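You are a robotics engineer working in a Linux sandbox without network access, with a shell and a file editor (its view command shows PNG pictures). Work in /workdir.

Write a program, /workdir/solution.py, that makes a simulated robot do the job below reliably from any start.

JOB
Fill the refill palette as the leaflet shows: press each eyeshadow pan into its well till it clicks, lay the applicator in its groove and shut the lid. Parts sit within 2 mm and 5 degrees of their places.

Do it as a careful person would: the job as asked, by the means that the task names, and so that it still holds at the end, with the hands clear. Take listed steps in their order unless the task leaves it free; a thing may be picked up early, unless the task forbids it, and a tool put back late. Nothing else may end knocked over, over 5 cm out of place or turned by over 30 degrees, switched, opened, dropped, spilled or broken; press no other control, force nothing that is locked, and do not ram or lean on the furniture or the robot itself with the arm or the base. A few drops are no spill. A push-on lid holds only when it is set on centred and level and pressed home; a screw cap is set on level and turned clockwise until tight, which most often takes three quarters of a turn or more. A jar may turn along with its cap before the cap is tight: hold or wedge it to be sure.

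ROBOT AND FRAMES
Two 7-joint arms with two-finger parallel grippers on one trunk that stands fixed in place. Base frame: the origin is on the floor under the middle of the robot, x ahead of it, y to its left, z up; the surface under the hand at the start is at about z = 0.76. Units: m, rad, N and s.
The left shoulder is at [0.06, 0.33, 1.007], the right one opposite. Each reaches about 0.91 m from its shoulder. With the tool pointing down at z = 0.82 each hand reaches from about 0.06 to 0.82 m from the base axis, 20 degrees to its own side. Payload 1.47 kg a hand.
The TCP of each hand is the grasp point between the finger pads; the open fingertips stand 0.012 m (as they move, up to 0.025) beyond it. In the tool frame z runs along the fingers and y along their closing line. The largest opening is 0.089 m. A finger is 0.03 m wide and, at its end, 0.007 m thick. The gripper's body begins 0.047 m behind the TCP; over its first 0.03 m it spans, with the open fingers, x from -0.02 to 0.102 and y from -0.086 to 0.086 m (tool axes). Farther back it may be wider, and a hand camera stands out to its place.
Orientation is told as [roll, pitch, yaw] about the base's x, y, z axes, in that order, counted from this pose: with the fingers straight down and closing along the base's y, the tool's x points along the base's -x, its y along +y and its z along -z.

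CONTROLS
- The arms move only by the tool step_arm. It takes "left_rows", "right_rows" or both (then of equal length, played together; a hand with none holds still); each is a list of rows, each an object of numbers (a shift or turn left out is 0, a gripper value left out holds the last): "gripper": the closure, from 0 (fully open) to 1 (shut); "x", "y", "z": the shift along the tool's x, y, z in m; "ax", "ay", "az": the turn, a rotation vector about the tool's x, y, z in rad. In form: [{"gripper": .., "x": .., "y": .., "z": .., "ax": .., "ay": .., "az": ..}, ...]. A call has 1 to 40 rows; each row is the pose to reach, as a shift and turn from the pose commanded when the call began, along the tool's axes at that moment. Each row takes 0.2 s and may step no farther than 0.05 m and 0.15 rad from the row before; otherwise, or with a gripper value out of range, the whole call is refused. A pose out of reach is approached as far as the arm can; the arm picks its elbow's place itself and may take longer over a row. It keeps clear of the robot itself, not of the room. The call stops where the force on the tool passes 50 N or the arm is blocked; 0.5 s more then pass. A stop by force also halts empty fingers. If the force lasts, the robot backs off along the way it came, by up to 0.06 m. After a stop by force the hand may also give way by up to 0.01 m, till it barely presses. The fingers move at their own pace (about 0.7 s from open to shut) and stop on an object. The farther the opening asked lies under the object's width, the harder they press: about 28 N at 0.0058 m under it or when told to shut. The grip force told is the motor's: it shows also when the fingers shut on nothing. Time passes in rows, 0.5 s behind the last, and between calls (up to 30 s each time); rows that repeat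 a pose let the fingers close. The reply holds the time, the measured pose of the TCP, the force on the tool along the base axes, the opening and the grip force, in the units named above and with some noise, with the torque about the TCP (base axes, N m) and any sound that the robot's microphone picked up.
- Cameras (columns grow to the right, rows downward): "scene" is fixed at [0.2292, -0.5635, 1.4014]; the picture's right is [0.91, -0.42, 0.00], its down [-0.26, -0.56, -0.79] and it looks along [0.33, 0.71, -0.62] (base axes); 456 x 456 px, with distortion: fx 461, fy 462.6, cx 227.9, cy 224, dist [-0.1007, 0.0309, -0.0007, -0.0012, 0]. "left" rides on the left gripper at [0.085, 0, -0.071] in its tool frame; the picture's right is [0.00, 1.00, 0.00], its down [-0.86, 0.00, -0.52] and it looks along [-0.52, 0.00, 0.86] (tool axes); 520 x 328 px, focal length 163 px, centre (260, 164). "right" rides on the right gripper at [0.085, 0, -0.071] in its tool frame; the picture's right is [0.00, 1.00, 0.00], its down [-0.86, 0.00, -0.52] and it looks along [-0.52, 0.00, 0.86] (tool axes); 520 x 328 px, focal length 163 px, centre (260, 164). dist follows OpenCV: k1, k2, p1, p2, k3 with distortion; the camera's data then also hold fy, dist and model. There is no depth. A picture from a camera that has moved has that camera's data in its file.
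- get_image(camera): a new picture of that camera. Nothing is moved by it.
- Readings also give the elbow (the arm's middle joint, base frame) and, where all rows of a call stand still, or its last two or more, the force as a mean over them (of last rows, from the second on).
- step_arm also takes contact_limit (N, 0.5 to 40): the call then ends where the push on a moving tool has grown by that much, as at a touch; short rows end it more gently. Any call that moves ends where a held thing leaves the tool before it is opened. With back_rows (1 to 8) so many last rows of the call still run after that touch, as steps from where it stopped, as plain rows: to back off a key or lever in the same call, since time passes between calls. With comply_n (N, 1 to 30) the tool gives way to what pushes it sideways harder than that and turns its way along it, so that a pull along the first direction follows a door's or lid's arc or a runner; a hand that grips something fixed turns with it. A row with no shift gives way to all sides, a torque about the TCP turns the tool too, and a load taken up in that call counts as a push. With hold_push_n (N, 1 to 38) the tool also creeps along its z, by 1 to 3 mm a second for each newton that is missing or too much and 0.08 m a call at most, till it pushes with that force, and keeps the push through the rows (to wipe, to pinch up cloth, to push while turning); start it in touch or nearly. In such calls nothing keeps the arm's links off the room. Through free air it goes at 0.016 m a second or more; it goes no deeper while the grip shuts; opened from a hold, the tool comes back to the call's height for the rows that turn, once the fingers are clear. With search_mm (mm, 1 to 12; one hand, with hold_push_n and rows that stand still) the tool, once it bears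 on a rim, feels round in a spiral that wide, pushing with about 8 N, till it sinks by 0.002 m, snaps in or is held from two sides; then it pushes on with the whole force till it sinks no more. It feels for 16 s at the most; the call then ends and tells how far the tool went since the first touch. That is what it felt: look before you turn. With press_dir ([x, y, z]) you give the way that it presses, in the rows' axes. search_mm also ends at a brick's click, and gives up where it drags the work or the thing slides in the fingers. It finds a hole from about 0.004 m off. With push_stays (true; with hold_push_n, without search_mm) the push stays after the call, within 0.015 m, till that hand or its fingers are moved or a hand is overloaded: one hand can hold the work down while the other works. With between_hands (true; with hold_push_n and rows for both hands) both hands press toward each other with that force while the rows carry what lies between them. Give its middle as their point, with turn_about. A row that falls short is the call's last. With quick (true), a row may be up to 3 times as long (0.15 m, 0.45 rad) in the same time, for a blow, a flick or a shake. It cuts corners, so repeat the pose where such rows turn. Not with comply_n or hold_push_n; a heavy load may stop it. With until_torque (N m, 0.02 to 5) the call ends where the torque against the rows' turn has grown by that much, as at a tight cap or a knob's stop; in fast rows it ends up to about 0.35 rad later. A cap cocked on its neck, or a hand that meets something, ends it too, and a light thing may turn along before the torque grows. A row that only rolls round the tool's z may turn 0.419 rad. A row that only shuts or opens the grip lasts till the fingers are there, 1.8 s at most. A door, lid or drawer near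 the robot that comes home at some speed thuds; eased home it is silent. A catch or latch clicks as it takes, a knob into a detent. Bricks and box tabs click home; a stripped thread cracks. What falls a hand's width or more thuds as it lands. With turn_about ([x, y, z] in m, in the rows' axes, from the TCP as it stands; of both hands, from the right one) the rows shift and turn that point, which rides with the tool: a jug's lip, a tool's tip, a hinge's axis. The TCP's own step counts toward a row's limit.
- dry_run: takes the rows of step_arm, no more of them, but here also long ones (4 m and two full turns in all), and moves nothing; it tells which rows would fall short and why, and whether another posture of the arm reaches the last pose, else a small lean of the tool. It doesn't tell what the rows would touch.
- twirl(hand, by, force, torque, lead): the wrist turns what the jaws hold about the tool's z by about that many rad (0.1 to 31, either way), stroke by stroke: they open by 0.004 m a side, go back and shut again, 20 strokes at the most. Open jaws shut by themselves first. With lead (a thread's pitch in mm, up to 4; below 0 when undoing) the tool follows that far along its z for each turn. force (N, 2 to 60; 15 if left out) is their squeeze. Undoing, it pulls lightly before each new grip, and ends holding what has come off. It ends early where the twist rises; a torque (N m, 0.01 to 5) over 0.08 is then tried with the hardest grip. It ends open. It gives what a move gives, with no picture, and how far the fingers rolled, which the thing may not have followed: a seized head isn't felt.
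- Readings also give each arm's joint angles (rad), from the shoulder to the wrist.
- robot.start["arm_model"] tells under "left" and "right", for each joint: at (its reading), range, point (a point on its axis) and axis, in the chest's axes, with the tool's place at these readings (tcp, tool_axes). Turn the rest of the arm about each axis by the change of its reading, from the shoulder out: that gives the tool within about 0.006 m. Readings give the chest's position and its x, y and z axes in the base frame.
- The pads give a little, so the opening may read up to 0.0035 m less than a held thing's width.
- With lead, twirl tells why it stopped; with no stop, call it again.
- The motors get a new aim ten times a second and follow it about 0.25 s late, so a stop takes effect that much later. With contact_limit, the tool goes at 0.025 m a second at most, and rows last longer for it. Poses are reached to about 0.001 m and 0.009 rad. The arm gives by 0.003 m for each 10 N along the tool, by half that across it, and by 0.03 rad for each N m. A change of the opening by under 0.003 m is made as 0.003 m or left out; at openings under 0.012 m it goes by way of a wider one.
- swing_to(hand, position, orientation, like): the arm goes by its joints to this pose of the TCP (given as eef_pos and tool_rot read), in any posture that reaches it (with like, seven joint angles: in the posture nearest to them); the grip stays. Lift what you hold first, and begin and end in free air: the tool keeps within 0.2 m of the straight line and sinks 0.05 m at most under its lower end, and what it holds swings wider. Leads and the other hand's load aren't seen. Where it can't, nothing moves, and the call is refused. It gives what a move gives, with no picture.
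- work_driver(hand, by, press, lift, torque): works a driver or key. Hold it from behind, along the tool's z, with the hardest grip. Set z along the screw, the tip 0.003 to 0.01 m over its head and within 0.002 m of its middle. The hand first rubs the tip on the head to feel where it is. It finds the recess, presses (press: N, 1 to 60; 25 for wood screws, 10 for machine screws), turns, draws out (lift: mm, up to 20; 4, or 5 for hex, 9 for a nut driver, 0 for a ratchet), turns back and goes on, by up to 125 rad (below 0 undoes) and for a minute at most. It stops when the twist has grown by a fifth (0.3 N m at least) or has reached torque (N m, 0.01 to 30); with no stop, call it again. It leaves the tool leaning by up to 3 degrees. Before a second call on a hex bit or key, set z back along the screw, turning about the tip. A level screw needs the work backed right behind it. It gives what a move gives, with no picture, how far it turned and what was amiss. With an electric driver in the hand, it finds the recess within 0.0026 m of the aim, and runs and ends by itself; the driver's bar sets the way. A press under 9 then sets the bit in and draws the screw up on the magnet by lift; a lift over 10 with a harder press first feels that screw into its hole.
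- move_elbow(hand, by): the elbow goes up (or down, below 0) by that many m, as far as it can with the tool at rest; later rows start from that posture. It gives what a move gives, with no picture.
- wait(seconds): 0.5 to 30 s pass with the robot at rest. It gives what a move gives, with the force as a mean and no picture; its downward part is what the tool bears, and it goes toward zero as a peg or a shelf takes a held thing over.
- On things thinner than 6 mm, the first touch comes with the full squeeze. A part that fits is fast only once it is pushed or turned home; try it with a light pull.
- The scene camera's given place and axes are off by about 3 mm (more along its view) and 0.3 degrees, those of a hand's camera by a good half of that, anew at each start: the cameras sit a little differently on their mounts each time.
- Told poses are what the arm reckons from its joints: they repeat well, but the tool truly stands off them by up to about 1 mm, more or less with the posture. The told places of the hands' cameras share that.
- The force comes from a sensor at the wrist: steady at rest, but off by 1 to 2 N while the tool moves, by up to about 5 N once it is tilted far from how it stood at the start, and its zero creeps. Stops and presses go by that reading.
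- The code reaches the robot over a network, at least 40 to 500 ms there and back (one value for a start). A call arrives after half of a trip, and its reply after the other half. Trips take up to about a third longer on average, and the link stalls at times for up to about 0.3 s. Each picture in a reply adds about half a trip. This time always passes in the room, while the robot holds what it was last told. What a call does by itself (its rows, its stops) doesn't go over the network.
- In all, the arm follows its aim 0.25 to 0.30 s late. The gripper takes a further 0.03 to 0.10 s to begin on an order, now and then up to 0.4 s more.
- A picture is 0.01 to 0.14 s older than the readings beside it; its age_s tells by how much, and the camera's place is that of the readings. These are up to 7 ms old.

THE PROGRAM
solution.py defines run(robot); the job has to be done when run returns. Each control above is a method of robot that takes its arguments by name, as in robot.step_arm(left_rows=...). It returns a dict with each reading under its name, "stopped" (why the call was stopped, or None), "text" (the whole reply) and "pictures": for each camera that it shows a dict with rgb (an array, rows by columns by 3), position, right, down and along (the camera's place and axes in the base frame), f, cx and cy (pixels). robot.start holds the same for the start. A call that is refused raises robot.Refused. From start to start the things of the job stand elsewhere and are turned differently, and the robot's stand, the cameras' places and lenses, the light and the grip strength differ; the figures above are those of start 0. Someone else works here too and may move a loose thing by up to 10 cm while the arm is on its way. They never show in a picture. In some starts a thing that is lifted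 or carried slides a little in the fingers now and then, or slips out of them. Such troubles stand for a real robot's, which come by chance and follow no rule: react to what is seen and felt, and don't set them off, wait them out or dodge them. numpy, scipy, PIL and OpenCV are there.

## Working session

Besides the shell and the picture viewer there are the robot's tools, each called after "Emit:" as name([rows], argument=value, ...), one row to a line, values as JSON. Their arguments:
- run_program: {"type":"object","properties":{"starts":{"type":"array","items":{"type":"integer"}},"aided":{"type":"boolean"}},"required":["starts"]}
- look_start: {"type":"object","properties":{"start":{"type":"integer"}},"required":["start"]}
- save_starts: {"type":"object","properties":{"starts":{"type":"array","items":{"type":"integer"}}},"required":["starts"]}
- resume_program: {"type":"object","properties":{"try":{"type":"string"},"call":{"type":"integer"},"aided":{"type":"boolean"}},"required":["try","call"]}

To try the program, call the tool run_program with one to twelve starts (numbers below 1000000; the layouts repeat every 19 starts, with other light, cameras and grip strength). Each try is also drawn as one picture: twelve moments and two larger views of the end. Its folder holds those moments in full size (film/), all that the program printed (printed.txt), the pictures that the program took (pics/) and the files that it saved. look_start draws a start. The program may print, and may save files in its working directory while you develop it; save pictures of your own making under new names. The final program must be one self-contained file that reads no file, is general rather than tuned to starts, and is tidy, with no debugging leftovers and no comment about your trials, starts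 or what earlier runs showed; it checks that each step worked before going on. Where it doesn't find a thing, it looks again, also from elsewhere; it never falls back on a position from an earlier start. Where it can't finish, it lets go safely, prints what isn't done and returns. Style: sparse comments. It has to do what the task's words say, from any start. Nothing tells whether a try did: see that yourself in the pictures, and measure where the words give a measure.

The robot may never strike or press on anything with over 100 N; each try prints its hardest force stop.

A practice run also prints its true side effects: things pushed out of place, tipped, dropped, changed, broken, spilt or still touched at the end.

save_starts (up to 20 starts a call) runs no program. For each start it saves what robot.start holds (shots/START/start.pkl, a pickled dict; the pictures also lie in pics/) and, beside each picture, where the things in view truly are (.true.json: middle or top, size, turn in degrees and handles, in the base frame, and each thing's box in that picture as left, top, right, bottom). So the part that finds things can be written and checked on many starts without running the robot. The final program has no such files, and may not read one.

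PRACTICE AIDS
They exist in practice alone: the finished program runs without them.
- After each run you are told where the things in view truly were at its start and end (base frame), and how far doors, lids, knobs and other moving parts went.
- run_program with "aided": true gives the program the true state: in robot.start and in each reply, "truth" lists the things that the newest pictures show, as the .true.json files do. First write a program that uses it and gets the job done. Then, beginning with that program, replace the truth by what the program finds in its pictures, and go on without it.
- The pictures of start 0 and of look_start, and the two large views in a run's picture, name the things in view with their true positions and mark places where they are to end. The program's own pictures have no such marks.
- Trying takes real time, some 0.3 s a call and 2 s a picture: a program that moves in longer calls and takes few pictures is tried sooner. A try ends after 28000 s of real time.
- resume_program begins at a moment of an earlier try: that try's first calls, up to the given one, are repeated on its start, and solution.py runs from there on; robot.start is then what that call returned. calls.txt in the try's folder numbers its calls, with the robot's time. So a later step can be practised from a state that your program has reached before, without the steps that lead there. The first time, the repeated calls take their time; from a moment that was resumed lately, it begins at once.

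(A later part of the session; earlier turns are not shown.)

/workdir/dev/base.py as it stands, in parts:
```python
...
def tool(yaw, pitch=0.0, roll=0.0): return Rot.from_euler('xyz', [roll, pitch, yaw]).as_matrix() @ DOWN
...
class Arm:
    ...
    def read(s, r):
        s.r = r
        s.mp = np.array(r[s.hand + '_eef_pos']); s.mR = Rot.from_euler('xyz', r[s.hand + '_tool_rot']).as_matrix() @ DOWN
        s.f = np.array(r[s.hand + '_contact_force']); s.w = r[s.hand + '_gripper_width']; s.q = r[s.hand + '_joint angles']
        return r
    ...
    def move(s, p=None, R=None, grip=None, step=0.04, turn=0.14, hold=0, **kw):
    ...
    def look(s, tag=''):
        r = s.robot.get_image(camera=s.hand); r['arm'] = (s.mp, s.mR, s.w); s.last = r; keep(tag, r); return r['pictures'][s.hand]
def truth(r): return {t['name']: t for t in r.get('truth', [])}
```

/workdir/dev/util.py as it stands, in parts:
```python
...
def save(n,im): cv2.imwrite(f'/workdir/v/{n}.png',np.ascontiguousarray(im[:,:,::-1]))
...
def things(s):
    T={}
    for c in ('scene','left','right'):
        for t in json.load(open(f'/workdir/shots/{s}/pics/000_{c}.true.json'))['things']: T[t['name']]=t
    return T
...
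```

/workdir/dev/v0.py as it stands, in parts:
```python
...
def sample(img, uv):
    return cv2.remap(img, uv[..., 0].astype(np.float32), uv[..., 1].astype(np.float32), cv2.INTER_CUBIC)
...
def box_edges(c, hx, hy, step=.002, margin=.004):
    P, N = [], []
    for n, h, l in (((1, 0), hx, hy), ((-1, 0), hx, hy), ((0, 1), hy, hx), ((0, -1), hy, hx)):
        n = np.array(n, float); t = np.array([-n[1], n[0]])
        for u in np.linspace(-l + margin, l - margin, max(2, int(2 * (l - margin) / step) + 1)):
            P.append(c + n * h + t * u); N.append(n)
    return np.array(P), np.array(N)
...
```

Emit:
run_program(starts=[11], aided=true)

```text
start 11: the program ran to its end; ended at 162 s after 155 calls; force stops 0; side effects: none; picture: runs/005_start11/film.png
truly, at the start (base frame, m): refill palette middle [0.602, -0.021, 0.765], turned -88.0 degrees; eyeshadow applicator middle [0.571, 0.205, 0.775], turned -70.0 degrees; cream eyeshadow pan middle [0.647, -0.23, 0.77], turned -82.0 degrees; yellow eyeshadow pan middle [0.604, 0.249, 0.77], turned -60.0 degrees; orange eyeshadow pan middle [0.596, -0.264, 0.77], turned -89.0 degrees; red eyeshadow pan middle [0.646, 0.291, 0.77], turned -81.0 degrees; pink eyeshadow pan middle [0.652, -0.284, 0.77], turned -75.0 degrees; green eyeshadow pan middle [0.643, -0.175, 0.77], turned -89.0 degrees; teal eyeshadow pan middle [0.665, 0.239, 0.77], turned -74.0 degrees; blue eyeshadow pan middle [0.591, -0.204, 0.77], turned -96.0 degrees; purple eyeshadow pan middle [0.624, 0.192, 0.77], turned -81.0 degrees; brown eyeshadow pan middle [0.684, 0.187, 0.77], turned -67.0 degrees; right refill tray middle [0.599, -0.234, 0.765], turned -85.0 degrees; left refill tray middle [0.62, 0.223,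 0.765], turned -70.0 degrees; refill palette lid middle [0.682, -0.019, 0.823], turned to 105.0 degrees (shut 0.0, open 105.0); stopwatch lanyard middle [0.583, -0.389, 0.763]
truly, at the end (base frame, m): refill palette middle [0.605, -0.021, 0.765], turned -88.0 degrees; eyeshadow applicator middle [0.571, 0.205, 0.775], turned -70.0 degrees; cream eyeshadow pan middle [0.634, 0.056, 0.775], turned -89.0 degrees; yellow eyeshadow pan middle [0.604, 0.249, 0.77], turned -60.0 degrees; orange eyeshadow pan middle [0.637, -0.02, 0.774], turned -88.0 degrees; red eyeshadow pan middle [0.646, 0.291, 0.77], turned -81.0 degrees; pink eyeshadow pan middle [0.639, -0.1, 0.775], turned -88.0 degrees; green eyeshadow pan middle [0.592, 0.056, 0.777], turned -88.0 degrees; teal eyeshadow pan middle [0.665, 0.239, 0.77], turned -74.0 degrees; blue eyeshadow pan middle [0.597, -0.021, 0.774], turned -88.0 degrees; purple eyeshadow pan middle [0.624, 0.192, 0.77], turned -81.0 degrees; brown eyeshadow pan middle [0.684, 0.187, 0.77], turned -67.0 degrees; refill palette lid middle [0.685, -0.018, 0.823], turned to 105.0 degrees (shut 0.0, open 105.0); right refill tray middle [0.599, -0.234, 0.765], turned -85.0 degrees; leaflet middle [0.823, -0.126, 0.893], turned -90.0 degrees; left refill tray middle [0.62, 0.223, 0.765], turned -70.0 degrees
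truly, parts that move: refill palette lid turns from 0 (shut) to 105 (open) degrees: 105 at the start, 105 to 105 on the way, 105 at the end
[0.2 0.2 0.3] tq [-0.05, 0.02, 0.01] w 0.04 gf 0.2 []
  grip: cmd [ 587.4 -204.6  797. ] at [ 587.5 -204.5  797.5] f [-0.1  0.2  0.5] tq [-0.03, 0.0, 0.0] w 0.0281 gf 22.0 []
  lift: cmd [ 587.4 -204.6  827. ] at [ 587.7 -204.8  827.1] f [0.1 0.2 0.1] tq [-0.05, 0.02, 0.01] w 0.0281 gf 21.8 []
  pal [ 0.60185 -0.02014 -1.5374 ] 2.402545397228726e-05 0.0004428887051198463
  held [ 0.00007 -0.00044] -0.0005727961250556746 -0.0006463062954029325 0.0001944298371973984
  ready: cmd [594.1 -22.8 806.6] at [593.9 -22.2 806.5] f [0.  0.1 0.1] tq [-0.04, 0.0, 0.01] w 0.0281 gf 21.8 []
  push: cmd [594.1 -22.8 805.6] at [593.8 -22.  805.5] f [-0.1  0.1  0.2] tq [-0.04, -0.01, 0.01] w 0.0281 gf 21.8 []
  push: cmd [594.1 -22.8 804.6] at [593.9 -22.4 804.4] f [0.  0.1 0.1] tq [-0.03, 0.0, 0.01] w 0.0281 gf 22.0 []
  push: cmd [594.1 -22.8 803.6] at [593.9 -22.  803.5] f [0.1 0.4 0.3] tq [-0.04, 0.0, 0.01] w 0.0281 gf 21.7 []
  push: cmd [594.1 -22.8 802.6] at [594.  -21.7 803.2] f [0.  0.6 1.9] tq [-0.05, 0.01, 0.0] w 0.0281 gf 22.1 []
  push: cmd [594.1 -22.8 801.6] at [594.  -21.8 803.2] f [-0.8  2.4  2.6] tq [0.02, 0.03, -0.03] w 0.0281 gf 22.0 []
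  push: cmd [594.1 -22.8 800.6] at [594.  -21.8 803.2] f [-0.1  2.1  3.7] tq [-0.03, 0.03, -0.01] w 0.0281 gf 21.8 []
  push: cmd [594.1 -22.8 799.1] at [594.  -21.7 803.1] f [-1.3  1.1  6.9] tq [-0.06, 0.07, -0.01] w 0.0281 gf 21.7 []
  push: cmd [594.1 -22.8 797.6] at [594.  -21.7 803.1] f [-2.6  0.2  8.8] tq [-0.07, 0.06, -0.01] w 0.0281 gf 22.0 []
  push: cmd [594.1 -22.8 796.1] at [594.  -21.7 803.1] f [-4.2 -1.  12.1] tq [-0.07, 0.09, 0.0] w 0.0281 gf 22.0 []
  push: cmd [594.1 -22.8 794.6] at [594.1 -21.6 803. ] f [-5.  -1.6 13.7] tq [-0.08, 0.1, 0.01] w 0.0281 gf 21.9 []
  push: cmd [594.1 -22.8 793.1] at [594.1 -21.5 803. ] f [-6.7 -2.8 17. ] tq [-0.1, 0.11, 0.02] w 0.0281 gf 22.1 []
  push: cmd [594.1 -22.8 791.6] at [594.2 -21.4 802.9] f [-7.6 -3.5 18.8] tq [-0.09, 0.1, 0.03] w 0.0281 gf 22.2 []
  eased: cmd [594.1 -22.8 802.9] at [594.  -22.1 803.3] f [0.5 1.8 1.3] tq [-0.01, 0.0, 0.0] w 0.0281 gf 22.2 []
  open: cmd [594.1 -22.8 802.9] at [593.8 -22.5 803.1] f [0.  0.  0.1] tq [-0.03, -0.01, 0.0] w 0.0313 gf 0.1 []
   {'name': 'blue eyeshadow pan', 'centre': [0.597, -0.021, 0.774], 'size': [0.028, 0.028, 0.013], 'yaw': -88.0, 'tilt': 0, 'foot_top_z': [0.767, 0.78]} {'name': 'refill palette', 'centre': [0.605, -0.021, 0.765], 'size': [0.196, 0.112, 0.011], 'yaw': -88.0, 'tilt': 0, 'foot_top_z': [0.76, 0.771]}
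```

```bash
cd /workdir; sed 's/tq \[[^]]*\]//' runs/005_start11/printed.txt | cut -c1-210 | head -92; python3 -c "
import sys; sys.path.insert(0,'dev')
from util import *
L=pickle.load(open('runs/005_start11/log.pkl','rb'))
o=[cv2.resize(r['pictures']['right']['rgb'][130:240,210:310],None,fx=3,fy=3,interpolation=cv2.INTER_CUBIC) for t,r in L]
save('a',np.vstack([np.hstack(o[i*6:i*6+6]) for i in range(5)]))
"
```

```text
cream (0, 0)
  pan [-0.00298 -0.00106 -0.01196] -0.0007511584282882593 7.639162742219138e-05
  down: cmd [ 644.  -231.1  797. ] at [ 643.8 -230.8  797. ] f [0.1 0.  0. ]  w 0.04 gf 0.2 []
  grip: cmd [ 644.  -231.1  797. ] at [ 643.8 -230.8  797.2] f [-0.2  0.   0.4]  w 0.0281 gf 21.7 []
  lift: cmd [ 644.  -231.1  827. ] at [ 643.7 -230.4  826.9] f [ 0.1  0.1 -0.1]  w 0.0281 gf 21.5 []
  pal [ 0.60062 -0.01979 -1.53946] -0.00031110408524231465 0.0005722704392313491
  held [ 0.00029 -0.00118] 0.017492543645335923 -9.909094044050667e-05 0.00019909094044050758
  ready: cmd [630.   55.9 807.3] at [629.4  56.  807.8] f [ 0.1  0.  -0.1]  w 0.0281 gf 22.2 []
  push: cmd [630.   55.9 806.3] at [629.6  55.9 806.6] f [ 0.1  0.  -0.1]  w 0.0281 gf 21.6 []
  push: cmd [630.   55.9 805.3] at [629.6  56.2 805.3] f [ 0.  -0.1 -0.2]  w 0.0281 gf 22.3 []
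  push: cmd [630.   55.9 804.3] at [629.5  56.  804.3] f [ 0.1  0.  -0.2]  w 0.0281 gf 22.5 []
  push: cmd [630.   55.9 803.3] at [629.7  56.2 804.2] f [0.3 0.2 2. ]  w 0.0281 gf 21.8 []
  push: cmd [630.   55.9 802.3] at [629.8  56.3 804.2] f [-0.8 -0.6  3.9]  w 0.0281 gf 22.4 []
  push: cmd [630.   55.9 801.3] at [630.1  56.5 804.1] f [-1.2 -1.   5.1]  w 0.0281 gf 21.8 []
  push: cmd [630.   55.9 799.8] at [630.5  56.8 804.1] f [-1.4 -1.1  6.3]  w 0.0281 gf 22.0 []
  push: cmd [630.   55.9 798.3] at [630.5  56.7 804. ] f [-0.3 -1.1  8.2]  w 0.0281 gf 22.3 []
  push: cmd [630.   55.9 796.8] at [630.6  56.8 804. ] f [-1.2 -1.6  9.4]  w 0.0281 gf 21.5 []
  push: cmd [630.   55.9 795.3] at [630.9  57.  803.8] f [-2.5 -2.7 12.2]  w 0.0281 gf 21.9 []
  push: cmd [630.   55.9 793.8] at [631.   57.2 803.8] f [-2.9 -2.9 13.5]  w 0.0281 gf 22.1 []
  push: cmd [630.   55.9 792.3] at [631.3  57.3 804.1] f [-3.7 -3.5 15.7]  w 0.0281 gf 21.7 []
  eased: cmd [630.   55.9 804.1] at [629.5  55.8 804.2] f [0.1 0.1 1.3]  w 0.0281 gf 22.1 []
  open: cmd [630.   55.9 804.1] at [629.5  55.9 804.2] f [ 0.2  0.1 -0.1]  w 0.0313 gf 0.1 []
   {'name': 'cream eyeshadow pan', 'centre': [0.633, 0.056, 0.776], 'size': [0.028, 0.028, 0.013], 'yaw': -89.0, 'tilt': 9, 'foot_top_z': [0.767, 0.784]} {'name': 'refill palette', 'centre': [0.603, -0.021, 0.7
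orange (0.001, 0)
  pan [-0.00304 -0.00091  0.00556] -0.0008798382848318742 2.5094969169891612e-05
  down: cmd [ 593.  -264.9  797. ] at [ 592.7 -264.   796.7] f [0.1 0.1 0. ]  w 0.04 gf 0.1 []
  grip: cmd [ 593.  -264.9  797. ] at [ 592.7 -264.1  796.9] f [ 0.2 -0.2  0.2]  w 0.0281 gf 21.4 []
  lift: cmd [ 593.  -264.9  827. ] at [ 592.9 -264.6  826.5] f [ 0.   0.  -0.2]  w 0.0281 gf 22.2 []
  pal [ 0.60092 -0.02125 -1.54318] 0.00011998744871941087 0.0006563775464933762
  held [0.00015 0.00014] -0.0007491324439667935 -0.000721913253728333 9.527529838901589e-05
  ready: cmd [633.  -22.  807.3] at [632.6 -20.9 806.8] f [ 0.1  0.  -0.1]  w 0.0281 gf 21.9 []
  push: cmd [633.  -22.  806.3] at [632.5 -20.9 806.8] f [0.2 0.1 0. ]  w 0.0281 gf 22.0 []
  push: cmd [633.  -22.  805.3] at [632.4 -22.  804.9] f [0.  0.1 0. ]  w 0.0281 gf 22.1 []
  push: cmd [633.  -22.  804.3] at [632.2 -21.9 804. ] f [0.1 0.1 0. ]  w 0.0281 gf 21.7 []
  push: cmd [633.  -22.  803.3] at [632.3 -21.7 803.5] f [0.3 0.5 1. ]  w 0.0281 gf 21.8 []
  push: cmd [633.  -22.  802.3] at [632.7 -21.7 803.5] f [0.2 0.7 1.9]  w 0.0281 gf 22.3 []
  push: cmd [633.  -22.  801.3] at [632.7 -21.5 803.3] f [-0.8  0.4  3.6]  w 0.0281 gf 22.1 []
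  push: cmd [633.  -22.  799.8] at [632.8 -21.4 803.3] f [-3.8 -0.4  6.1]  w 0.0281 gf 22.1 []
  push: cmd [633.  -22.  798.3] at [632.8 -21.3 803.2] f [-3.7 -1.2  8.4]  w 0.0281 gf 21.7 []
  push: cmd [633.  -22.  796.8] at [632.9 -21.3 803.2] f [-4.5 -0.3  9.8]  w 0.0281 gf 21.6 []
  push: cmd [633.  -22.  795.3] at [632.9 -21.2 803.1] f [-4.4 -0.9 12.1]  w 0.0281 gf 22.2 []
  push: cmd [633.  -22.  793.8] at [632.5 -20.8 802.9] f [-5.3 -1.5 13.7]  w 0.0281 gf 21.8 []
  push: cmd [633.  -22.  792.3] at [632.6 -20.7 802.8] f [-7.1 -2.6 16.7]  w 0.0281 gf 22.1 []
  eased: cmd [633.  -22.  802.8] at [632.3 -21.1 803. ] f [0.6 1.9 0.7]  w 0.0281 gf 21.9 []
  open: cmd [633.  -22.  802.8] at [632.3 -21.8 802.5] f [0.1 0.  0.1]  w 0.0313 gf 0.0 []
   {'name': 'orange eyeshadow pan', 'centre': [0.635, -0.02, 0.774], 'size': [0.028, 0.028, 0.013], 'yaw': -88.0, 'tilt': 0, 'foot_top_z': [0.767, 0.78]} {'name': 'refill palette', 'centre': [0.603, -0.021, 0.7
pink (0, 0.001)
  pan [-0.00295 -0.0023   0.0123 ] -0.000622135330452288 0.00010402948755078886
  down: cmd [ 649.  -286.3  797. ] at [ 648.7 -286.2  796.4] f [0.2 0.1 0.2]  w 0.04 gf 0.1 []
  grip: cmd [ 649.  -286.3  797. ] at [ 648.8 -286.2  796.8] f [0.  0.1 0.9]  w 0.0281 gf 22.2 []
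  lift: cmd [ 649.  -286.3  827. ] at [ 649.3 -285.8  827.1] f [0.1 0.  0.1]  w 0.0281 gf 22.1 []
  pal [ 0.60159 -0.02371 -1.54098] -0.00012637682551319023 0.000680057188392369
  held [-0.0003   0.00195] 0.0068450423539385685 -0.00030327924156588713 0.00020583079987066542
  ready: cmd [636.9 -99.1 806.7] at [637.1 -99.2 807.2] f [0.1 0.1 0.1]  w 0.0281 gf 22.2 []
  push: cmd [636.9 -99.1 805.7] at [637.2 -99.2 806.3] f [0.  0.1 0. ]  w 0.0281 gf 21.6 []
  push: cmd [636.9 -99.1 804.7] at [637.  -99.5 805. ] f [0. 0. 0.]  w 0.0281 gf 21.7 []
  push: cmd [636.9 -99.1 803.7] at [636.3 -99.1 803.9] f [-2.1  0.2  0.8]  w 0.0281 gf 22.0 []
  push: cmd [636.9 -99.1 802.7] at [636.4 -99.1 803.8] f [-1.1  0.2  2.4]  w 0.0281 gf 21.8 []
  push: cmd [636.9 -99.1 801.7] at [636.4 -99.1 803.8] f [-1.6 -0.4  4.2]  w 0.0281 gf 22.2 []
  push: cmd [636.9 -99.1 800.7] at [636.5 -99.1 803.7] f [-2.5 -0.8  5.9]  w 0.0281 gf 21.9 []
  push: cmd [636.9 -99.1 799.2] at [636.5 -99.  803.7] f [-3.4 -1.3  7.4]  w 0.0281 gf 21.9 []
  push: cmd [636.9 -99.1 797.7] at [636.6 -98.9 803.7] f [-5.1 -2.2 10.7]  w 0.0281 gf 21.9 []
  push: cmd [636.9 -99.1 796.2] at [636.8 -98.8 803.6] f [-5.9 -2.6 12.3]  w 0.0281 gf 22.2 []
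  push: cmd [636.9 -99.1 794.7] at [636.9 -98.5 803.8] f [-7.6 -3.6 15.5]  w 0.0281 gf 22.1 []
  push: cmd [636.9 -99.1 793.2] at [637.2 -98.3 803.8] f [-8.4 -3.8 16.9]  w 0.0281 gf 21.7 []
  push: cmd [636.9 -99.1 791.7] at [637.5 -98.  803.8] f [-8.5 -3.3 19.4]  w 0.0281 gf 21.8 []
  eased: cmd [636.9 -99.1 803.8] at [636.6 -99.  803.8] f [-0.1  0.   0.8]  w 0.0281 gf 21.8 []
  open: cmd [636.9 -99.1 803.8] at [636.7 -99.  803.9] f [0.1 0.1 0.1]  w 0.0313 gf 0.0 []
   {'name': 'pink eyeshadow pan', 'centre': [0.639, -0.099, 0.775], 'size': [0.028, 0.028, 0.013], 'yaw': -88.0, 'tilt': 14, 'foot_top_z': [0.766, 0.785]} {'name': 'refill palette', 'centre': [0.604, -0.021, 0.
green (-0.0015, -0.0015)
  pan [-0.00329 -0.00091  0.01453] -0.000651954461614121 0.00012306364174825748
  down: cmd [ 639.7 -175.9  797. ] at [ 639.6 -175.5  797. ] f [0.1 0.2 0.1]  w 0.04 gf 0.0 []
  grip: cmd [ 639.7 -175.9  797. ] at [ 639.6 -175.5  797.1] f [0.  0.2 0.2]  w 0.0281 gf 21.9 []
  lift: cmd [ 639.7 -175.9  827. ] at [ 639.6 -175.4  826.8] f [0.2 0.2 0. ]  w 0.0281 gf 21.6 []
  pal [ 0.60196 -0.01986 -1.53135] 3.184483188194e-05 0.0006351608406431754
  held [-0.00005 -0.00017] -0.0018019574633214575 -0.0003675508845773283 0.00019963622480494714
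  ready: cmd [589.6  55.9 807.2] at [589.1  56.1 806.7] f [0.1 0.2 0.2]  w 0.0281 gf 22.0 []
  push: cmd [589.6  55.9 806.2] at [589.1  56.1 806.7] f [0.2 0.1 0.1]  w 0.0281 gf 21.9 []
  push: cmd [589.6  55.9 805.2] at [589.1  56.3 805.6] f [0.2 0.2 0.1]  w 0.0281 gf 21.6 []
  push: cmd [589.6  55.9 804.2] at [589.   56.2 804.6] f [0.2 0.1 0.1]  w 0.0281 gf 21.6 []
  push: cmd [589.6  55.9 803.2] at [589.1  56.3 804.1] f [0.3 0.4 1. ]  w 0.0281 gf 22.1 []
  push: cmd [589.6  55.9 802.2] at [589.2  56.3 804.1] f [-0.8 -0.8  3.8]  w 0.0281 gf 21.9 []
  push: cmd [589.6  55.9 801.2] at [589.4  56.4 804.1] f [-1.1 -1.1  5.3]  w 0.0281 gf 21.9 []
  push: cmd [589.6  55.9 799.7] at [589.7  56.7 804.1] f [-1.5 -1.4  6.5]  w 0.0281 gf 21.5 []
  push: cmd [589.6  55.9 798.2] at [589.8  56.7 804.1] f [-1.9 -1.5  9.1]  w 0.0281 gf 22.2 []
  push: cmd [589.6  55.9 796.7] at [589.9  56.8 804.1] f [-2.5 -2.1 10.5]  w 0.0281 gf 22.0 []
  push: cmd [589.6  55.9 795.2] at [590.4  57.2 803.9] f [-3.3 -2.8 13.1]  w 0.0281 gf 21.7 []
  push: cmd [589.6  55.9 793.7] at [590.5  57.2 803.9] f [-3.1 -2.4 14.2]  w 0.0281 gf 21.5 []
  push: cmd [589.6  55.9 792.2] at [590.6  57.4 803.8] f [-2.7 -2.9 15.4]  w 0.0281 gf 21.7 []
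  eased: cmd [589.6  55.9 803.8] at [588.9  56.1 803.9] f [-0.2 -0.1  1.2]  w 0.0281 gf 21.6 []
  open: cmd [589.6  55.9 803.8] at [588.9  56.1 803.9] f [0.1 0.2 0.1]  w 0.0313 gf 0.0 []
   {'name': 'green eyeshadow pan', 'centre': [0.592, 0.056, 0.777], 'size': [0.028, 0.028, 0.013], 'yaw': -88.0, 'tilt': 0, 'foot_top_z': [0.771, 0.784]} {'name': 'refill palette', 'centre': [0.605, -0.02, 0.76
```

View /workdir/v/a.png

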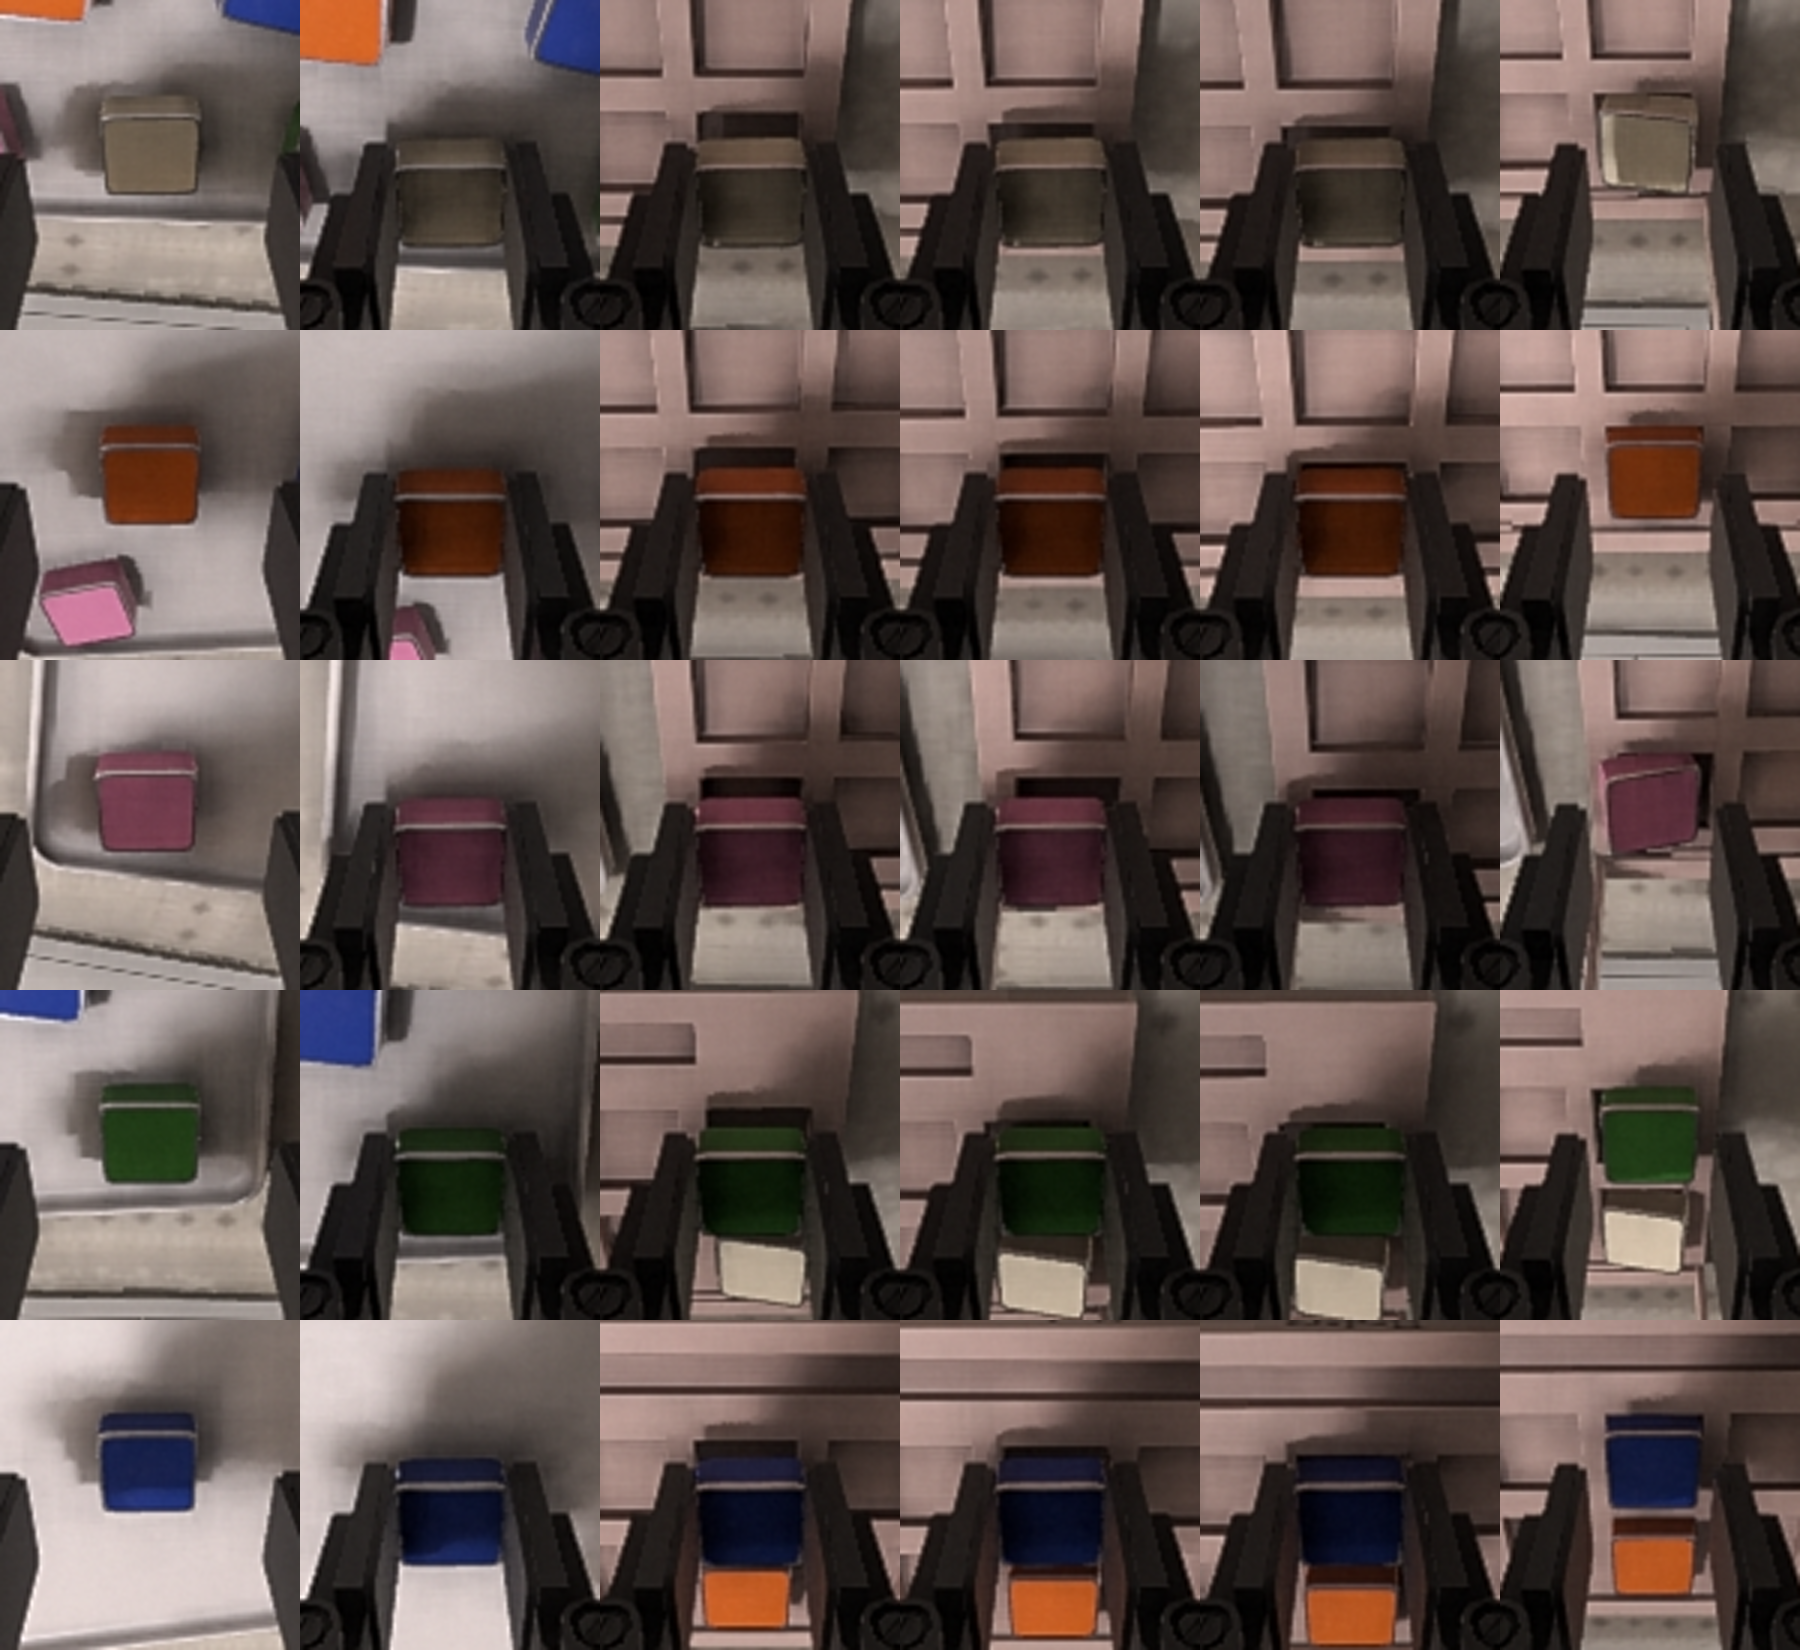

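```bash
cd /workdir; cat > t.py <<'E'
import sys; sys.path.insert(0,'dev')
from util import *
from scipy.spatial.transform import Rotation as Rot
from scipy.optimize import least_squares
exec(open('dev/v0.py').read())
np.set_printoptions(precision=2,suppress=True,linewidth=200)
def model(g,skip=()):
    hw,pitch,y0,y1,gy,gx,gh=g
    P,N,I=[],[],[]
    for i in range(10):
        if i in skip: continue
        p,n=box_edges(np.array([(i%5-2)*pitch,y0 if i<5 else y1]),hw,hw,.002,.004); P.append(p);N.append(n);I+=[i]*len(p)
    p,n=box_edges(np.array([0,gy]),gx,gh,.002,.003);P.append(p);N.append(n);I+=[10]*len(p)
    for u in np.arange(-.094,.095,.002): P.append([[u,-.056]]);N.append([[0,1.]]);I.append(11)
    for s in (-1,1):
        for u in np.arange(-.052,.05,.002): P.append([[s*.098,u]]);N.append([[-s,0.]]);I.append(11)
    return np.vstack(P),np.vstack(N),np.array(I)
G=(.0144,.037,.032,-.008,-.042,.058,.0055)
def cam_of(pic,pose):
    Rc=np.c_[pic['right'],pic['down'],pic['along']]; Rp=Rot.from_rotvec([0,0,pose[2]]).as_matrix()
    return np.r_[Rp.T@(pic['position']-[pose[0],pose[1],.771]),Rot.from_matrix(Rp.T@Rc).as_rotvec()]
def pj(c,P):
    d=(P-c[:3])@Rot.from_rotvec(c[3:]).as_matrix(); return d[...,:2]/d[...,2:]*162.7+[259.5,163.5]
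def pnp(pic,c,skip=()):
    P,N,I=model(G,skip); P=np.c_[P,0*P[:,0]];N=np.c_[N,0*N[:,0]]
    rgb=pic['rgb'].astype(np.float32); gray=rgb.mean(2); red=2*(rgb[...,0]-rgb[...,1])
    for sp in (5,3,2,1.5):
        u=pj(c,P); t=pj(c,P+np.cross([0,0,1],N)*.001)-u; t/=np.linalg.norm(t,axis=1)[:,None]; n=np.c_[-t[:,1],t[:,0]]; n*=np.sign(((pj(c,P+N*.001)-u)*n).sum(1))[:,None]
        s=np.arange(-sp-1,sp+1.01,.1); uv=u[:,None]+n[:,None]*s[None,:,None]
        pr=np.where((I==11)[:,None],sample(red,uv),sample(gray,uv))
        g=gaussian_filter1d(pr,4,axis=1,order=1)[:,10:-10]; k=g.argmax(1); d=s[10:-10][k]
        ok=(k>0)&(k<g.shape[1]-1)&(g.max(1)>.3)&(pr.min(1)>12)&(u[:,1]<np.where(abs(u[:,0]-260)<75,185,230))
        q=u+n*d[:,None]
        f=lambda c:((pj(c,P[ok])-q[ok])*n[ok]).sum(1)
        r=least_squares(f,c,loss='cauchy',f_scale=sp/6,x_scale=[.001]*3+[.01]*3); c=r.x
    e=np.full(len(P),np.nan); e[ok]=-r.fun/((pj(c,P+N*.001)-pj(c,P))*n).sum(1)[ok]
    return c,np.median(abs(r.fun)),ok.sum(),e,N,I
if __name__=='__main__':
  for run,pose,sel in (('004_start3',(0.63,-0.064,np.radians(-89.5)),lambda t:t in('hi','mid','low','low2','low3')),('005_start11',(.6015,-.021,np.radians(-88)),lambda t:'over' in t or 'ready' in t)):
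    L=pickle.load(open(f'runs/{run}/log.pkl','rb'));E=[]
    for t,r in L:
        if not sel(t): continue
        pic=r['pictures']['right']; c0=cam_of(pic,pose); c,m,n,e,N,I=pnp(pic,c0);E.append(e)
        print(t,(c-c0)[:3]*1000,np.degrees((Rot.from_rotvec(c[3:])*Rot.from_rotvec(c0[3:]).inv()).as_rotvec()),round(m,3),n)
    E=np.array(E)
    for i in range(12): print(i,np.array([np.nanmedian(E[:,(I==i)&(N[:,:2]@d>.5)]) for d in ((-1,0),(1,0),(0,-1),(0,1))]))
E
python3 -W ignore t.py
```

```text
hi [-0.13  1.18  2.38] [-0.6   0.49  0.22] 0.11 566
mid [-1.53 -1.85 -0.15] [0.29 0.02 0.16] 0.163 528
low [-0.92 -1.23  0.58] [0.14 0.22 0.19] 0.19 454
low2 [-1.15 -1.02  0.7 ] [0.05 0.21 0.13] 0.194 471
low3 [-1.24 -1.01  0.76] [-0.01  0.2   0.2 ] 0.175 504
0 [-0.04 -0.09  0.22  0.12]
1 [-0.15  0.07 -0.29 -0.01]
2 [-0.59  0.    0.1   0.31]
3 [-0.09  0.    0.2   0.25]
4 [-0.05 -0.01  0.   -0.18]
5 [-0.26 -0.09  0.1   0.11]
6 [-0.12 -0.07  0.16  0.09]
7 [-0.52 -0.07  0.09 -0.  ]
8 [ 0.04 -0.01 -0.07  0.02]
9 [-0.08 -0.02 -0.   -0.01]
10 [ 0.03 -0.01  0.11  0.17]
11 [-0.42 -0.33   nan -0.56]
cream over well [-0.93 -0.59  2.14] [0.19 0.01 0.14] 0.273 649
cream ready [-0.43  0.41  2.53] [-0.06  0.08  0.06] 0.288 633
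orange over well [-0.73  0.17  2.54] [0.06 0.   0.18] 0.287 642
orange ready [-0.83  0.22  2.45] [-0.07 -0.04  0.16] 0.256 626
pink over well [-0.91 -0.21  2.89] [ 0.03 -0.07  0.14] 0.198 606
pink ready [-0.86 -0.36  2.49] [0.15 0.02 0.08] 0.191 601
green over well [-1.24 -1.23  2.61] [-0.1  -0.   -0.36] 0.204 484
green ready [-0.94 -1.71  2.28] [ 0.07  0.09 -0.25] 0.209 466
blue over well [-1.44 -1.72  2.54] [-0.02 -0.16 -0.3 ] 0.178 402
blue ready [-0.75 -2.26  2.09] [ 0.31  0.01 -0.23] 0.197 392
0 [-0.68  0.09  0.18  0.48]
1 [0.1  0.14 0.19 0.13]
2 [-0.09  0.14  0.18 -0.42]
3 [ 0.22  0.08  0.19 -0.14]
4 [0.15 0.17 0.12 0.06]
5 [-0.    0.16  0.25  0.01]
6 [0.09 0.15 0.07 0.12]
7 [0.22 0.08 0.02 0.1 ]
8 [0.23 0.08 0.14 0.  ]
9 [0.32 0.12 0.17 0.08]
10 [0.12 0.1  0.23 0.18]
11 [ 0.06 -0.15   nan  0.06]
```

```bash
cd /workdir; cat > dev/v1.py <<'E'
from scipy.ndimage import gaussian_filter1d
from scipy.optimize import least_squares
def r2(a): return np.array([[np.cos(a), -np.sin(a)], [np.sin(a), np.cos(a)]])
WELLS = [np.array([(i % 5 - 2) * .037, .032 if i < 5 else -.008]) for i in range(10)]
NAMES = ['cream','yellow','orange','red','pink','green','teal','blue','purple','brown']
def sample(img, uv):
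    return cv2.remap(img, uv[..., 0].astype(np.float32), uv[..., 1].astype(np.float32), cv2.INTER_CUBIC)
def box_edges(c, hx, hy, step=.002, margin=.004):
    P, N = [], []
    for n, h, l in (((1, 0), hx, hy), ((-1, 0), hx, hy), ((0, 1), hy, hx), ((0, -1), hy, hx)):
        n = np.array(n, float); t = np.array([-n[1], n[0]])
        for u in np.linspace(-l + margin, l - margin, max(2, int(2 * (l - margin) / step) + 1)):
            P.append(c + n * h + t * u); N.append(n)
    return np.array(P), np.array(N)
class View:
    def __init__(s, pic, fix=np.zeros(3)):
        s.rgb = pic['rgb'].astype(np.float32); s.p0 = np.array(pic['position']); s.R0 = Rot.from_matrix(np.c_[pic['right'], pic['down'], pic['along']]).as_matrix()
        s.f = pic['f']; s.c = np.array([pic['cx'], pic['cy']]) - .5; s.set(fix)
    def set(s, fix):
        s.fix = np.array(fix); r = s.R0[:, 0]; w = fix[1] * r + fix[2] * np.cross([0, 0, 1], r)
        s.p = s.p0 + [0, 0, fix[0]]; s.R = Rot.from_rotvec(w).as_matrix() @ s.R0
    def px(s, P):
        d = (P - s.p) @ s.R; return d[..., :2] / d[..., 2:] * s.f + s.c
def world(pose, P, z): 
    W = pose[:2] + P @ r2(pose[2]).T; return np.concatenate([W, np.full(W.shape[:-1] + (1,), z)], -1)
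def normals(v, pose, P, N, z):
    u = v.px(world(pose, P, z)); t = v.px(world(pose, P + N[:, ::-1] * [-.001, .001], z)) - u
    n = t[:, ::-1] * [1, -1] / np.linalg.norm(t, axis=1)[:, None]
    return u, n * np.sign(((v.px(world(pose, P + N * .001, z)) - u) * n).sum(1))[:, None]
def fit_palette(v, pose, skip=(), sig=(.002, .004, .004)):
    E = [box_edges(w, .0145, .0145) for i, w in enumerate(WELLS) if i not in skip] + [box_edges(np.array([0, -.042]), .058, .0056, .002, .003)]
    P, N = np.vstack([e[0] for e in E]), np.vstack([e[1] for e in E]); gray = v.rgb.mean(2)
    x = np.r_[pose, v.fix]; f0 = v.fix.copy()
    for sp in (6, 3, 2, 1.5):
        u, n = normals(v, x[:3], P, N, .771)
        s = np.arange(-sp - 1, sp + 1.01, .1); pr = sample(gray, u[:, None] + n[:, None] * s[None, :, None])
        g = gaussian_filter1d(pr, 4, axis=1, order=1)[:, 10:-10]; k = g.argmax(1)
        ok = (k > 0) & (k < g.shape[1] - 1) & (g.max(1) > .3) & (pr.min(1) > 12) & (u[:, 1] < np.where(abs(u[:, 0] - 260) < 45, 172, 230))
        q = u + n * s[10:-10][k][:, None]
        def f(x):
            v.set(x[3:]); return np.r_[((v.px(world(x[:3], P[ok], .771)) - q[ok]) * n[ok]).sum(1), (x[3:] - f0) / sig * .3]
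        r = least_squares(f, x, loss='cauchy', f_scale=sp / 5, x_scale=[.001, .001, .01, .001, .01, .01]); x = r.x; v.set(x[3:])
    return x[:3], np.median(abs(r.fun)), ok.sum()
def fit_pan(v, pose, z=.777):
    pose = np.array(pose, float); u, w = np.round(v.px(np.r_[pose[:2], z])).astype(int)
    c = v.rgb[w - 4:w + 5, u - 4:u + 5].reshape(-1, 3).mean(0); c -= c.mean(); im = v.rgb @ (c / np.linalg.norm(c))
    P, N = box_edges(np.zeros(2), .013, .013, .001, .004); x = np.r_[pose, 0]
    for sp in (5, 3, 1.5):
        u, n = normals(v, x[:3], P, N, z)
        s = np.arange(-sp - 1, sp + 1.01, .1); pr = sample(im, u[:, None] + n[:, None] * s[None, :, None])
        g = -gaussian_filter1d(pr, 5, axis=1, order=1)[:, 10:-10] * np.linspace(1.2, .8, len(s) - 20); k = g.argmax(1)
        q = u + n * s[10:-10][k][:, None]
        r = least_squares(lambda x: np.r_[((v.px(world(x[:3], P + N * x[3], z)) - q) * n).sum(1), x[3] * 1000], x, loss='cauchy', f_scale=sp / 5, x_scale=[.001, .001, .03, .001]); x = r.x
    return x[:3], x[3], np.median(abs(r.fun))
def finger_mid(v, mp, mR, w, tip):
    gray = v.rgb.mean(2); ys = []
    z = np.linspace(tip - .012, tip - .003, 10); s = np.arange(-.004, .00401, .0001)
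    for sg in (-1, 1):
        L = np.stack(np.broadcast_arrays(.015, sg * (w / 2 + .007 + s)[None], z[:, None]), -1)
        g = gaussian_filter1d(sample(gray, v.px(mp + L @ mR.T)), 4, axis=1, order=1); ys.append(sg * np.median(s[g.argmax(1)]))
    return (ys[0] + ys[1]) / 2, (ys[1] - ys[0]) / 2
E
cat > t.py <<'E'
import sys; sys.path.insert(0,'dev')
from util import *
from scipy.spatial.transform import Rotation as Rot
exec(open('dev/v1.py').read())
np.set_printoptions(precision=2,suppress=True,linewidth=200)
L=pickle.load(open(f'runs/005_start11/log.pkl','rb'));T=things(11)
fix=np.zeros(3)
for t,r in L:
    n=t.split()[0];i=NAMES.index(n);mp,mR,w=r['arm']
    if 'over' in t or 'ready' in t or 'pushed' in t:
        v=View(r['pictures']['right'],fix);p,m,k=fit_palette(v,np.array([.6015,-.021,np.radians(-88)]),skip=(i,));fix=v.fix
        h,g,e=fit_pan(v,[*mp[:2],p[2]],mp[2]-.02)
        print(t,p*[1000,1000,57.3],fix*[1000,57.3,57.3],round(m,2),k,'held',(h-[*mp[:2],p[2]])*[1000,1000,57.3],round(g*1000,2),round(e,2),'off',(r2(-p[2])@(h[:2]-p[:2])-WELLS[i])*1000,np.array(finger_mid(v,mp,mR,w,.025))*1000)
for t,r in L:
    n=t.split()[0];i=NAMES.index(n);mp,mR,w=r['arm']
    if 'above' in t or 'gripped' in t:
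        v=View(r['pictures']['right'],fix);q=T[n+' eyeshadow pan'];q=np.r_[q['centre'][:2],np.radians(q['yaw'])]
        h,g,e=fit_pan(v,q);print(t,(h-q)*[1000,1000,57.3],(h[:2]-mp[:2])*1000,round(g*1000,2),round(e,2),np.array(finger_mid(v,mp,mR,w,.025 if w<.03 else .021))*1000)
E
python3 -W ignore t.py
```

```text
cream over well [601.72 -22.06 -88.11] [ 2.18 -0.14  0.  ] 0.2 495 held [ 3.16  0.85 -0.62] -1.23 0.3 off [-1.7   3.16] [-0.65 -0.05]
cream ready [601.22 -21.6  -88.04] [ 2.51 -0.04 -0.07] 0.21 494 held [ 7.38  1.21 -1.27] -0.95 0.36 off [-3.54  6.25] [-0.37  0.12]
cream pushed [601.38 -21.61 -88.1 ] [ 2.21 -0.02 -0.03] 0.2 497 held [ -4.89   1.01 -17.92] -0.16 0.66 off [-5.05 -4.32] [-0.55  0.15]
orange over well [601.92 -21.61 -88.24] [ 2.26 -0.35 -0.13] 0.19 445 held [ 3.39 -0.01  0.35] -0.77 0.14 off [-1.87  1.64] [-0.55 -0.05]
orange ready [601.78 -21.68 -88.23] [ 2.23 -0.18 -0.09] 0.11 450 held [ 2.86 -0.15 -0.11] -0.9 0.14 off [0.41 1.68] [-0.75  0.05]
orange pushed [602.22 -21.72 -88.11] [ 2.38 -0.08 -0.09] 0.12 442 held [ 3.15 -0.46 -0.43] -0.78 0.21 off [0.55 1.53] [-0.85  0.05]
pink over well [601.87 -21.82 -88.14] [2.95 0.03 0.02] 0.11 454 held [ 2.9  -0.14 -0.04] -0.87 0.25 off [-0.24  1.74] [-0.85  0.05]
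pink ready [601.96 -21.72 -88.12] [ 2.44 -0.1  -0.1 ] 0.12 455 held [2.77 0.11 1.68] -0.9 0.26 off [4.57 3.35] [-0.6 -0. ]
pink pushed [603.02 -21.85 -87.79] [ 2.78 -0.03 -0.02] 0.19 452 held [2.44 0.12 0.9 ] -1.08 0.3 off [3.4  1.95] [-1.02  0.17]
green over well [603.2  -21.51 -87.63] [2.26 0.04 0.05] 0.11 368 held [ 1.79 -0.59  0.06] -0.69 0.28 off [2.31 0.66] [-0.75  0.15]
green ready [603.44 -21.51 -87.71] [ 1.92 -0.07  0.03] 0.18 377 held [ 2.08 -0.34 -0.38] -0.62 0.24 off [-3.7  -1.16] [-0.62  0.07]
green pushed [603.09 -21.28 -87.75] [2.11 0.06 0.05] 0.2 361 held [ 1.7  -0.33 -0.  ] -0.62 0.2 off [-4.72  0.31] [-1.   0.2]
blue over well [603.12 -21.21 -87.88] [ 2.69  0.08 -0.12] 0.11 300 held [ 3.35 -1.1   0.06] 0.58 0.23 off [-0.43  2.05] [-0.57  0.17]
blue ready [603.12 -20.88 -88.01] [ 2.68  0.05 -0.21] 0.1 302 held [ 2.18 -0.12  0.18] -0.4 0.09 off [1.2  0.91] [-0.3  0.2]
blue pushed [603.32 -20.9  -87.75] [ 2.85  0.17 -0.16] 0.19 282 held [ 2.12 -0.17  0.27] -0.37 0.14 off [0.39 0.97] [-0.37  0.27]
cream above [-1.16 -0.27 -0.28] [-0.86 -0.37] -0.4 0.16 [-0.57  1.27]
cream gripped [-0.78 -0.51  0.71] [2.42 0.29] -0.54 0.33 [-0.22  0.17]
orange above [-1.3  -0.56  0.44] [-1.1  -0.16] -0.48 0.08 [-0.35  1.15]
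orange gripped [-0.97 -0.41  0.42] [ 2.33 -0.31] -0.59 0.18 [-0.7  0.3]
pink above [-1.08 -1.23  0.33] [-1.38 -2.13] -0.32 0.12 [-0.7  1.2]
pink gripped [-1.   -1.47  0.36] [2.2  0.73] -0.49 0.18 [-0.1  0.2]
green above [-1.63 -0.58  0.68] [-1.23 -0.98] -0.5 0.18 [-0.65  1.15]
green gripped [-1.41 -1.11  1.2 ] [ 1.99 -0.61] -0.57 0.21 [-0.67  0.22]
blue above [-1.64 -0.57  0.61] [-1.64 -0.97] -0.45 0.09 [-0.5  1.1]
blue gripped [-1.11 -0.91 -0.02] [ 2.39 -0.41] -0.59 0.17 [-0.47  0.22]
```

```bash
cd /workdir; cat > dev/e3.py <<'E'
def extra(r): return [l for l in r['text'].split('\n') if not l.startswith(('left', 'right_', 'chest', 'clock', 'right joints'))]
def show(A, tag):
    print(f"  {tag}: cmd {np.round(A.p*1000,1)} at {np.round(A.mp*1000,1)} f {A.f} w {A.w} gf {A.r[A.hand+'_gripper_force']}", str(extra(A.r)).replace('the force on the tool changed by as much as was asked; the commanded pose now lies on the row\'s line, as far along as the tool got','touch')[:300])
def g(w): return 1 - w / .0895
def go(A, p, R=None, **k):
    A.move(p, R, hold=1, **k)
def tr(A, *names):
    A.look('tr'); T = truth(A.last)
    for n in names:
        t = T.get(n, {}); print('  ', n, {k: t[k] for k in t if k in ('centre', 'yaw', 'tilt', 'foot_top_z', 'now', 'handles')})
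    return T
def run(robot):
    np.set_printoptions(precision=5, suppress=True)
    T = truth(robot.start); A = Arm(robot, 'right')
    t = T['refill palette']; pal = np.array([*t['centre'][:2], np.radians(t['yaw'])])
    go(A, [*pal[:2], .93], tool(pal[2] + np.pi / 2), grip=g(.028)); go(A, [*(pal[:2] + r2(pal[2]) @ [0, .03]), .81])
    v = View(A.look('cal')); pal, m, k = fit_palette(v, pal); fix = v.fix; dy = finger_mid(v, A.mp, A.mR, A.w, .025)[0]; print(pal, fix, m, k, dy)
    go(A, A.p + [0, 0, .05])
    for n, off in (('cream', (0, 0)), ('orange', (.0008, 0)), ('pink', (0, .0008)), ('green', (-.0015, 0)), ('blue', (0, -.0015))):
        print(n, off)
        t = T[n + ' eyeshadow pan']; q = np.array([*t['centre'][:2], np.radians(t['yaw'])])
        go(A, [q[0], q[1], .86], tool(q[2] + np.pi / 2), grip=g(.05))
        go(A, [q[0], q[1], .815]); v = View(A.look(n + ' above'), fix)
        q, gr, e = fit_pan(v, q); print('  pan', q, gr, e)
        go(A, [q[0], q[1], .797], tool(q[2] + np.pi / 2), grip=g(.040), step=.006)
        A.move(grip=1); A.look(n + ' gripped'); held = A.mR.T @ (np.r_[q[:2], .777] - A.mp); held[1] = dy
        go(A, A.p + [0, 0, .03], step=.01)
        i = NAMES.index(n); w = pal[:2] + r2(pal[2]) @ WELLS[i]
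        go(A, [*w, .83], tool(pal[2] + np.pi / 2)); 
        go(A, [*w, .81]); v = View(A.look(n + ' over well'), fix)
        pal, m, k = fit_palette(v, pal, skip=(i,)); print('  pal', pal, v.fix, m, k)
        R = tool(pal[2] + np.pi / 2)
        w = pal[:2] + r2(pal[2]) @ (WELLS[i] + off) - (R @ held)[:2]
        go(A, [*w, .808], R); A.move([*(A.p[:2] + (w - A.mp[:2])), .806], hold=1); show(A, 'ready'); A.look(n + ' ready')
        print('  actual offset', r2(-pal[2]) @ ((A.mp + A.mR @ held)[:2] - pal[:2]) - WELLS[i])
        for k in range(16):
            A.move(A.p - [0, 0, .0015 if k < 8 else .003], hold=2); show(A, 'push')
            if A.f[2] > 30 or 'click' in A.r['text']: break
        A.look(n + ' pushed')
        A.move([*A.p[:2], A.mp[2]], hold=1); show(A, 'eased')
        A.move(grip=g(.031), hold=3); show(A, 'open')
        go(A, A.p + [0, 0, .02], step=.01); tr(A, n + ' eyeshadow pan', 'refill palette')
        go(A, A.p + [0, 0, .04])
    print('drag')
    w = pal[:2] + r2(pal[2]) @ [0, -.029]
    go(A, [*w, .82], R, grip=g(.03)); A.move([*w, .79], step=.003, contact_limit=3); show(A, 'touch')
    for F in (5, 10, 20):
        A.move(hold=3, hold_push_n=F); show(A, 'press')
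        A.p, A.R = A.mp.copy(), A.R
        A.move(A.p + [-.025, 0, 0], step=.005, hold_push_n=F); show(A, 'dragged'); tr(A, 'refill palette')
    go(A, A.p + [0, 0, .1]); tr(A, 'refill palette')
E
cat dev/base.py dev/v1.py dev/e3.py > solution.py
```

```text
(no output)
```

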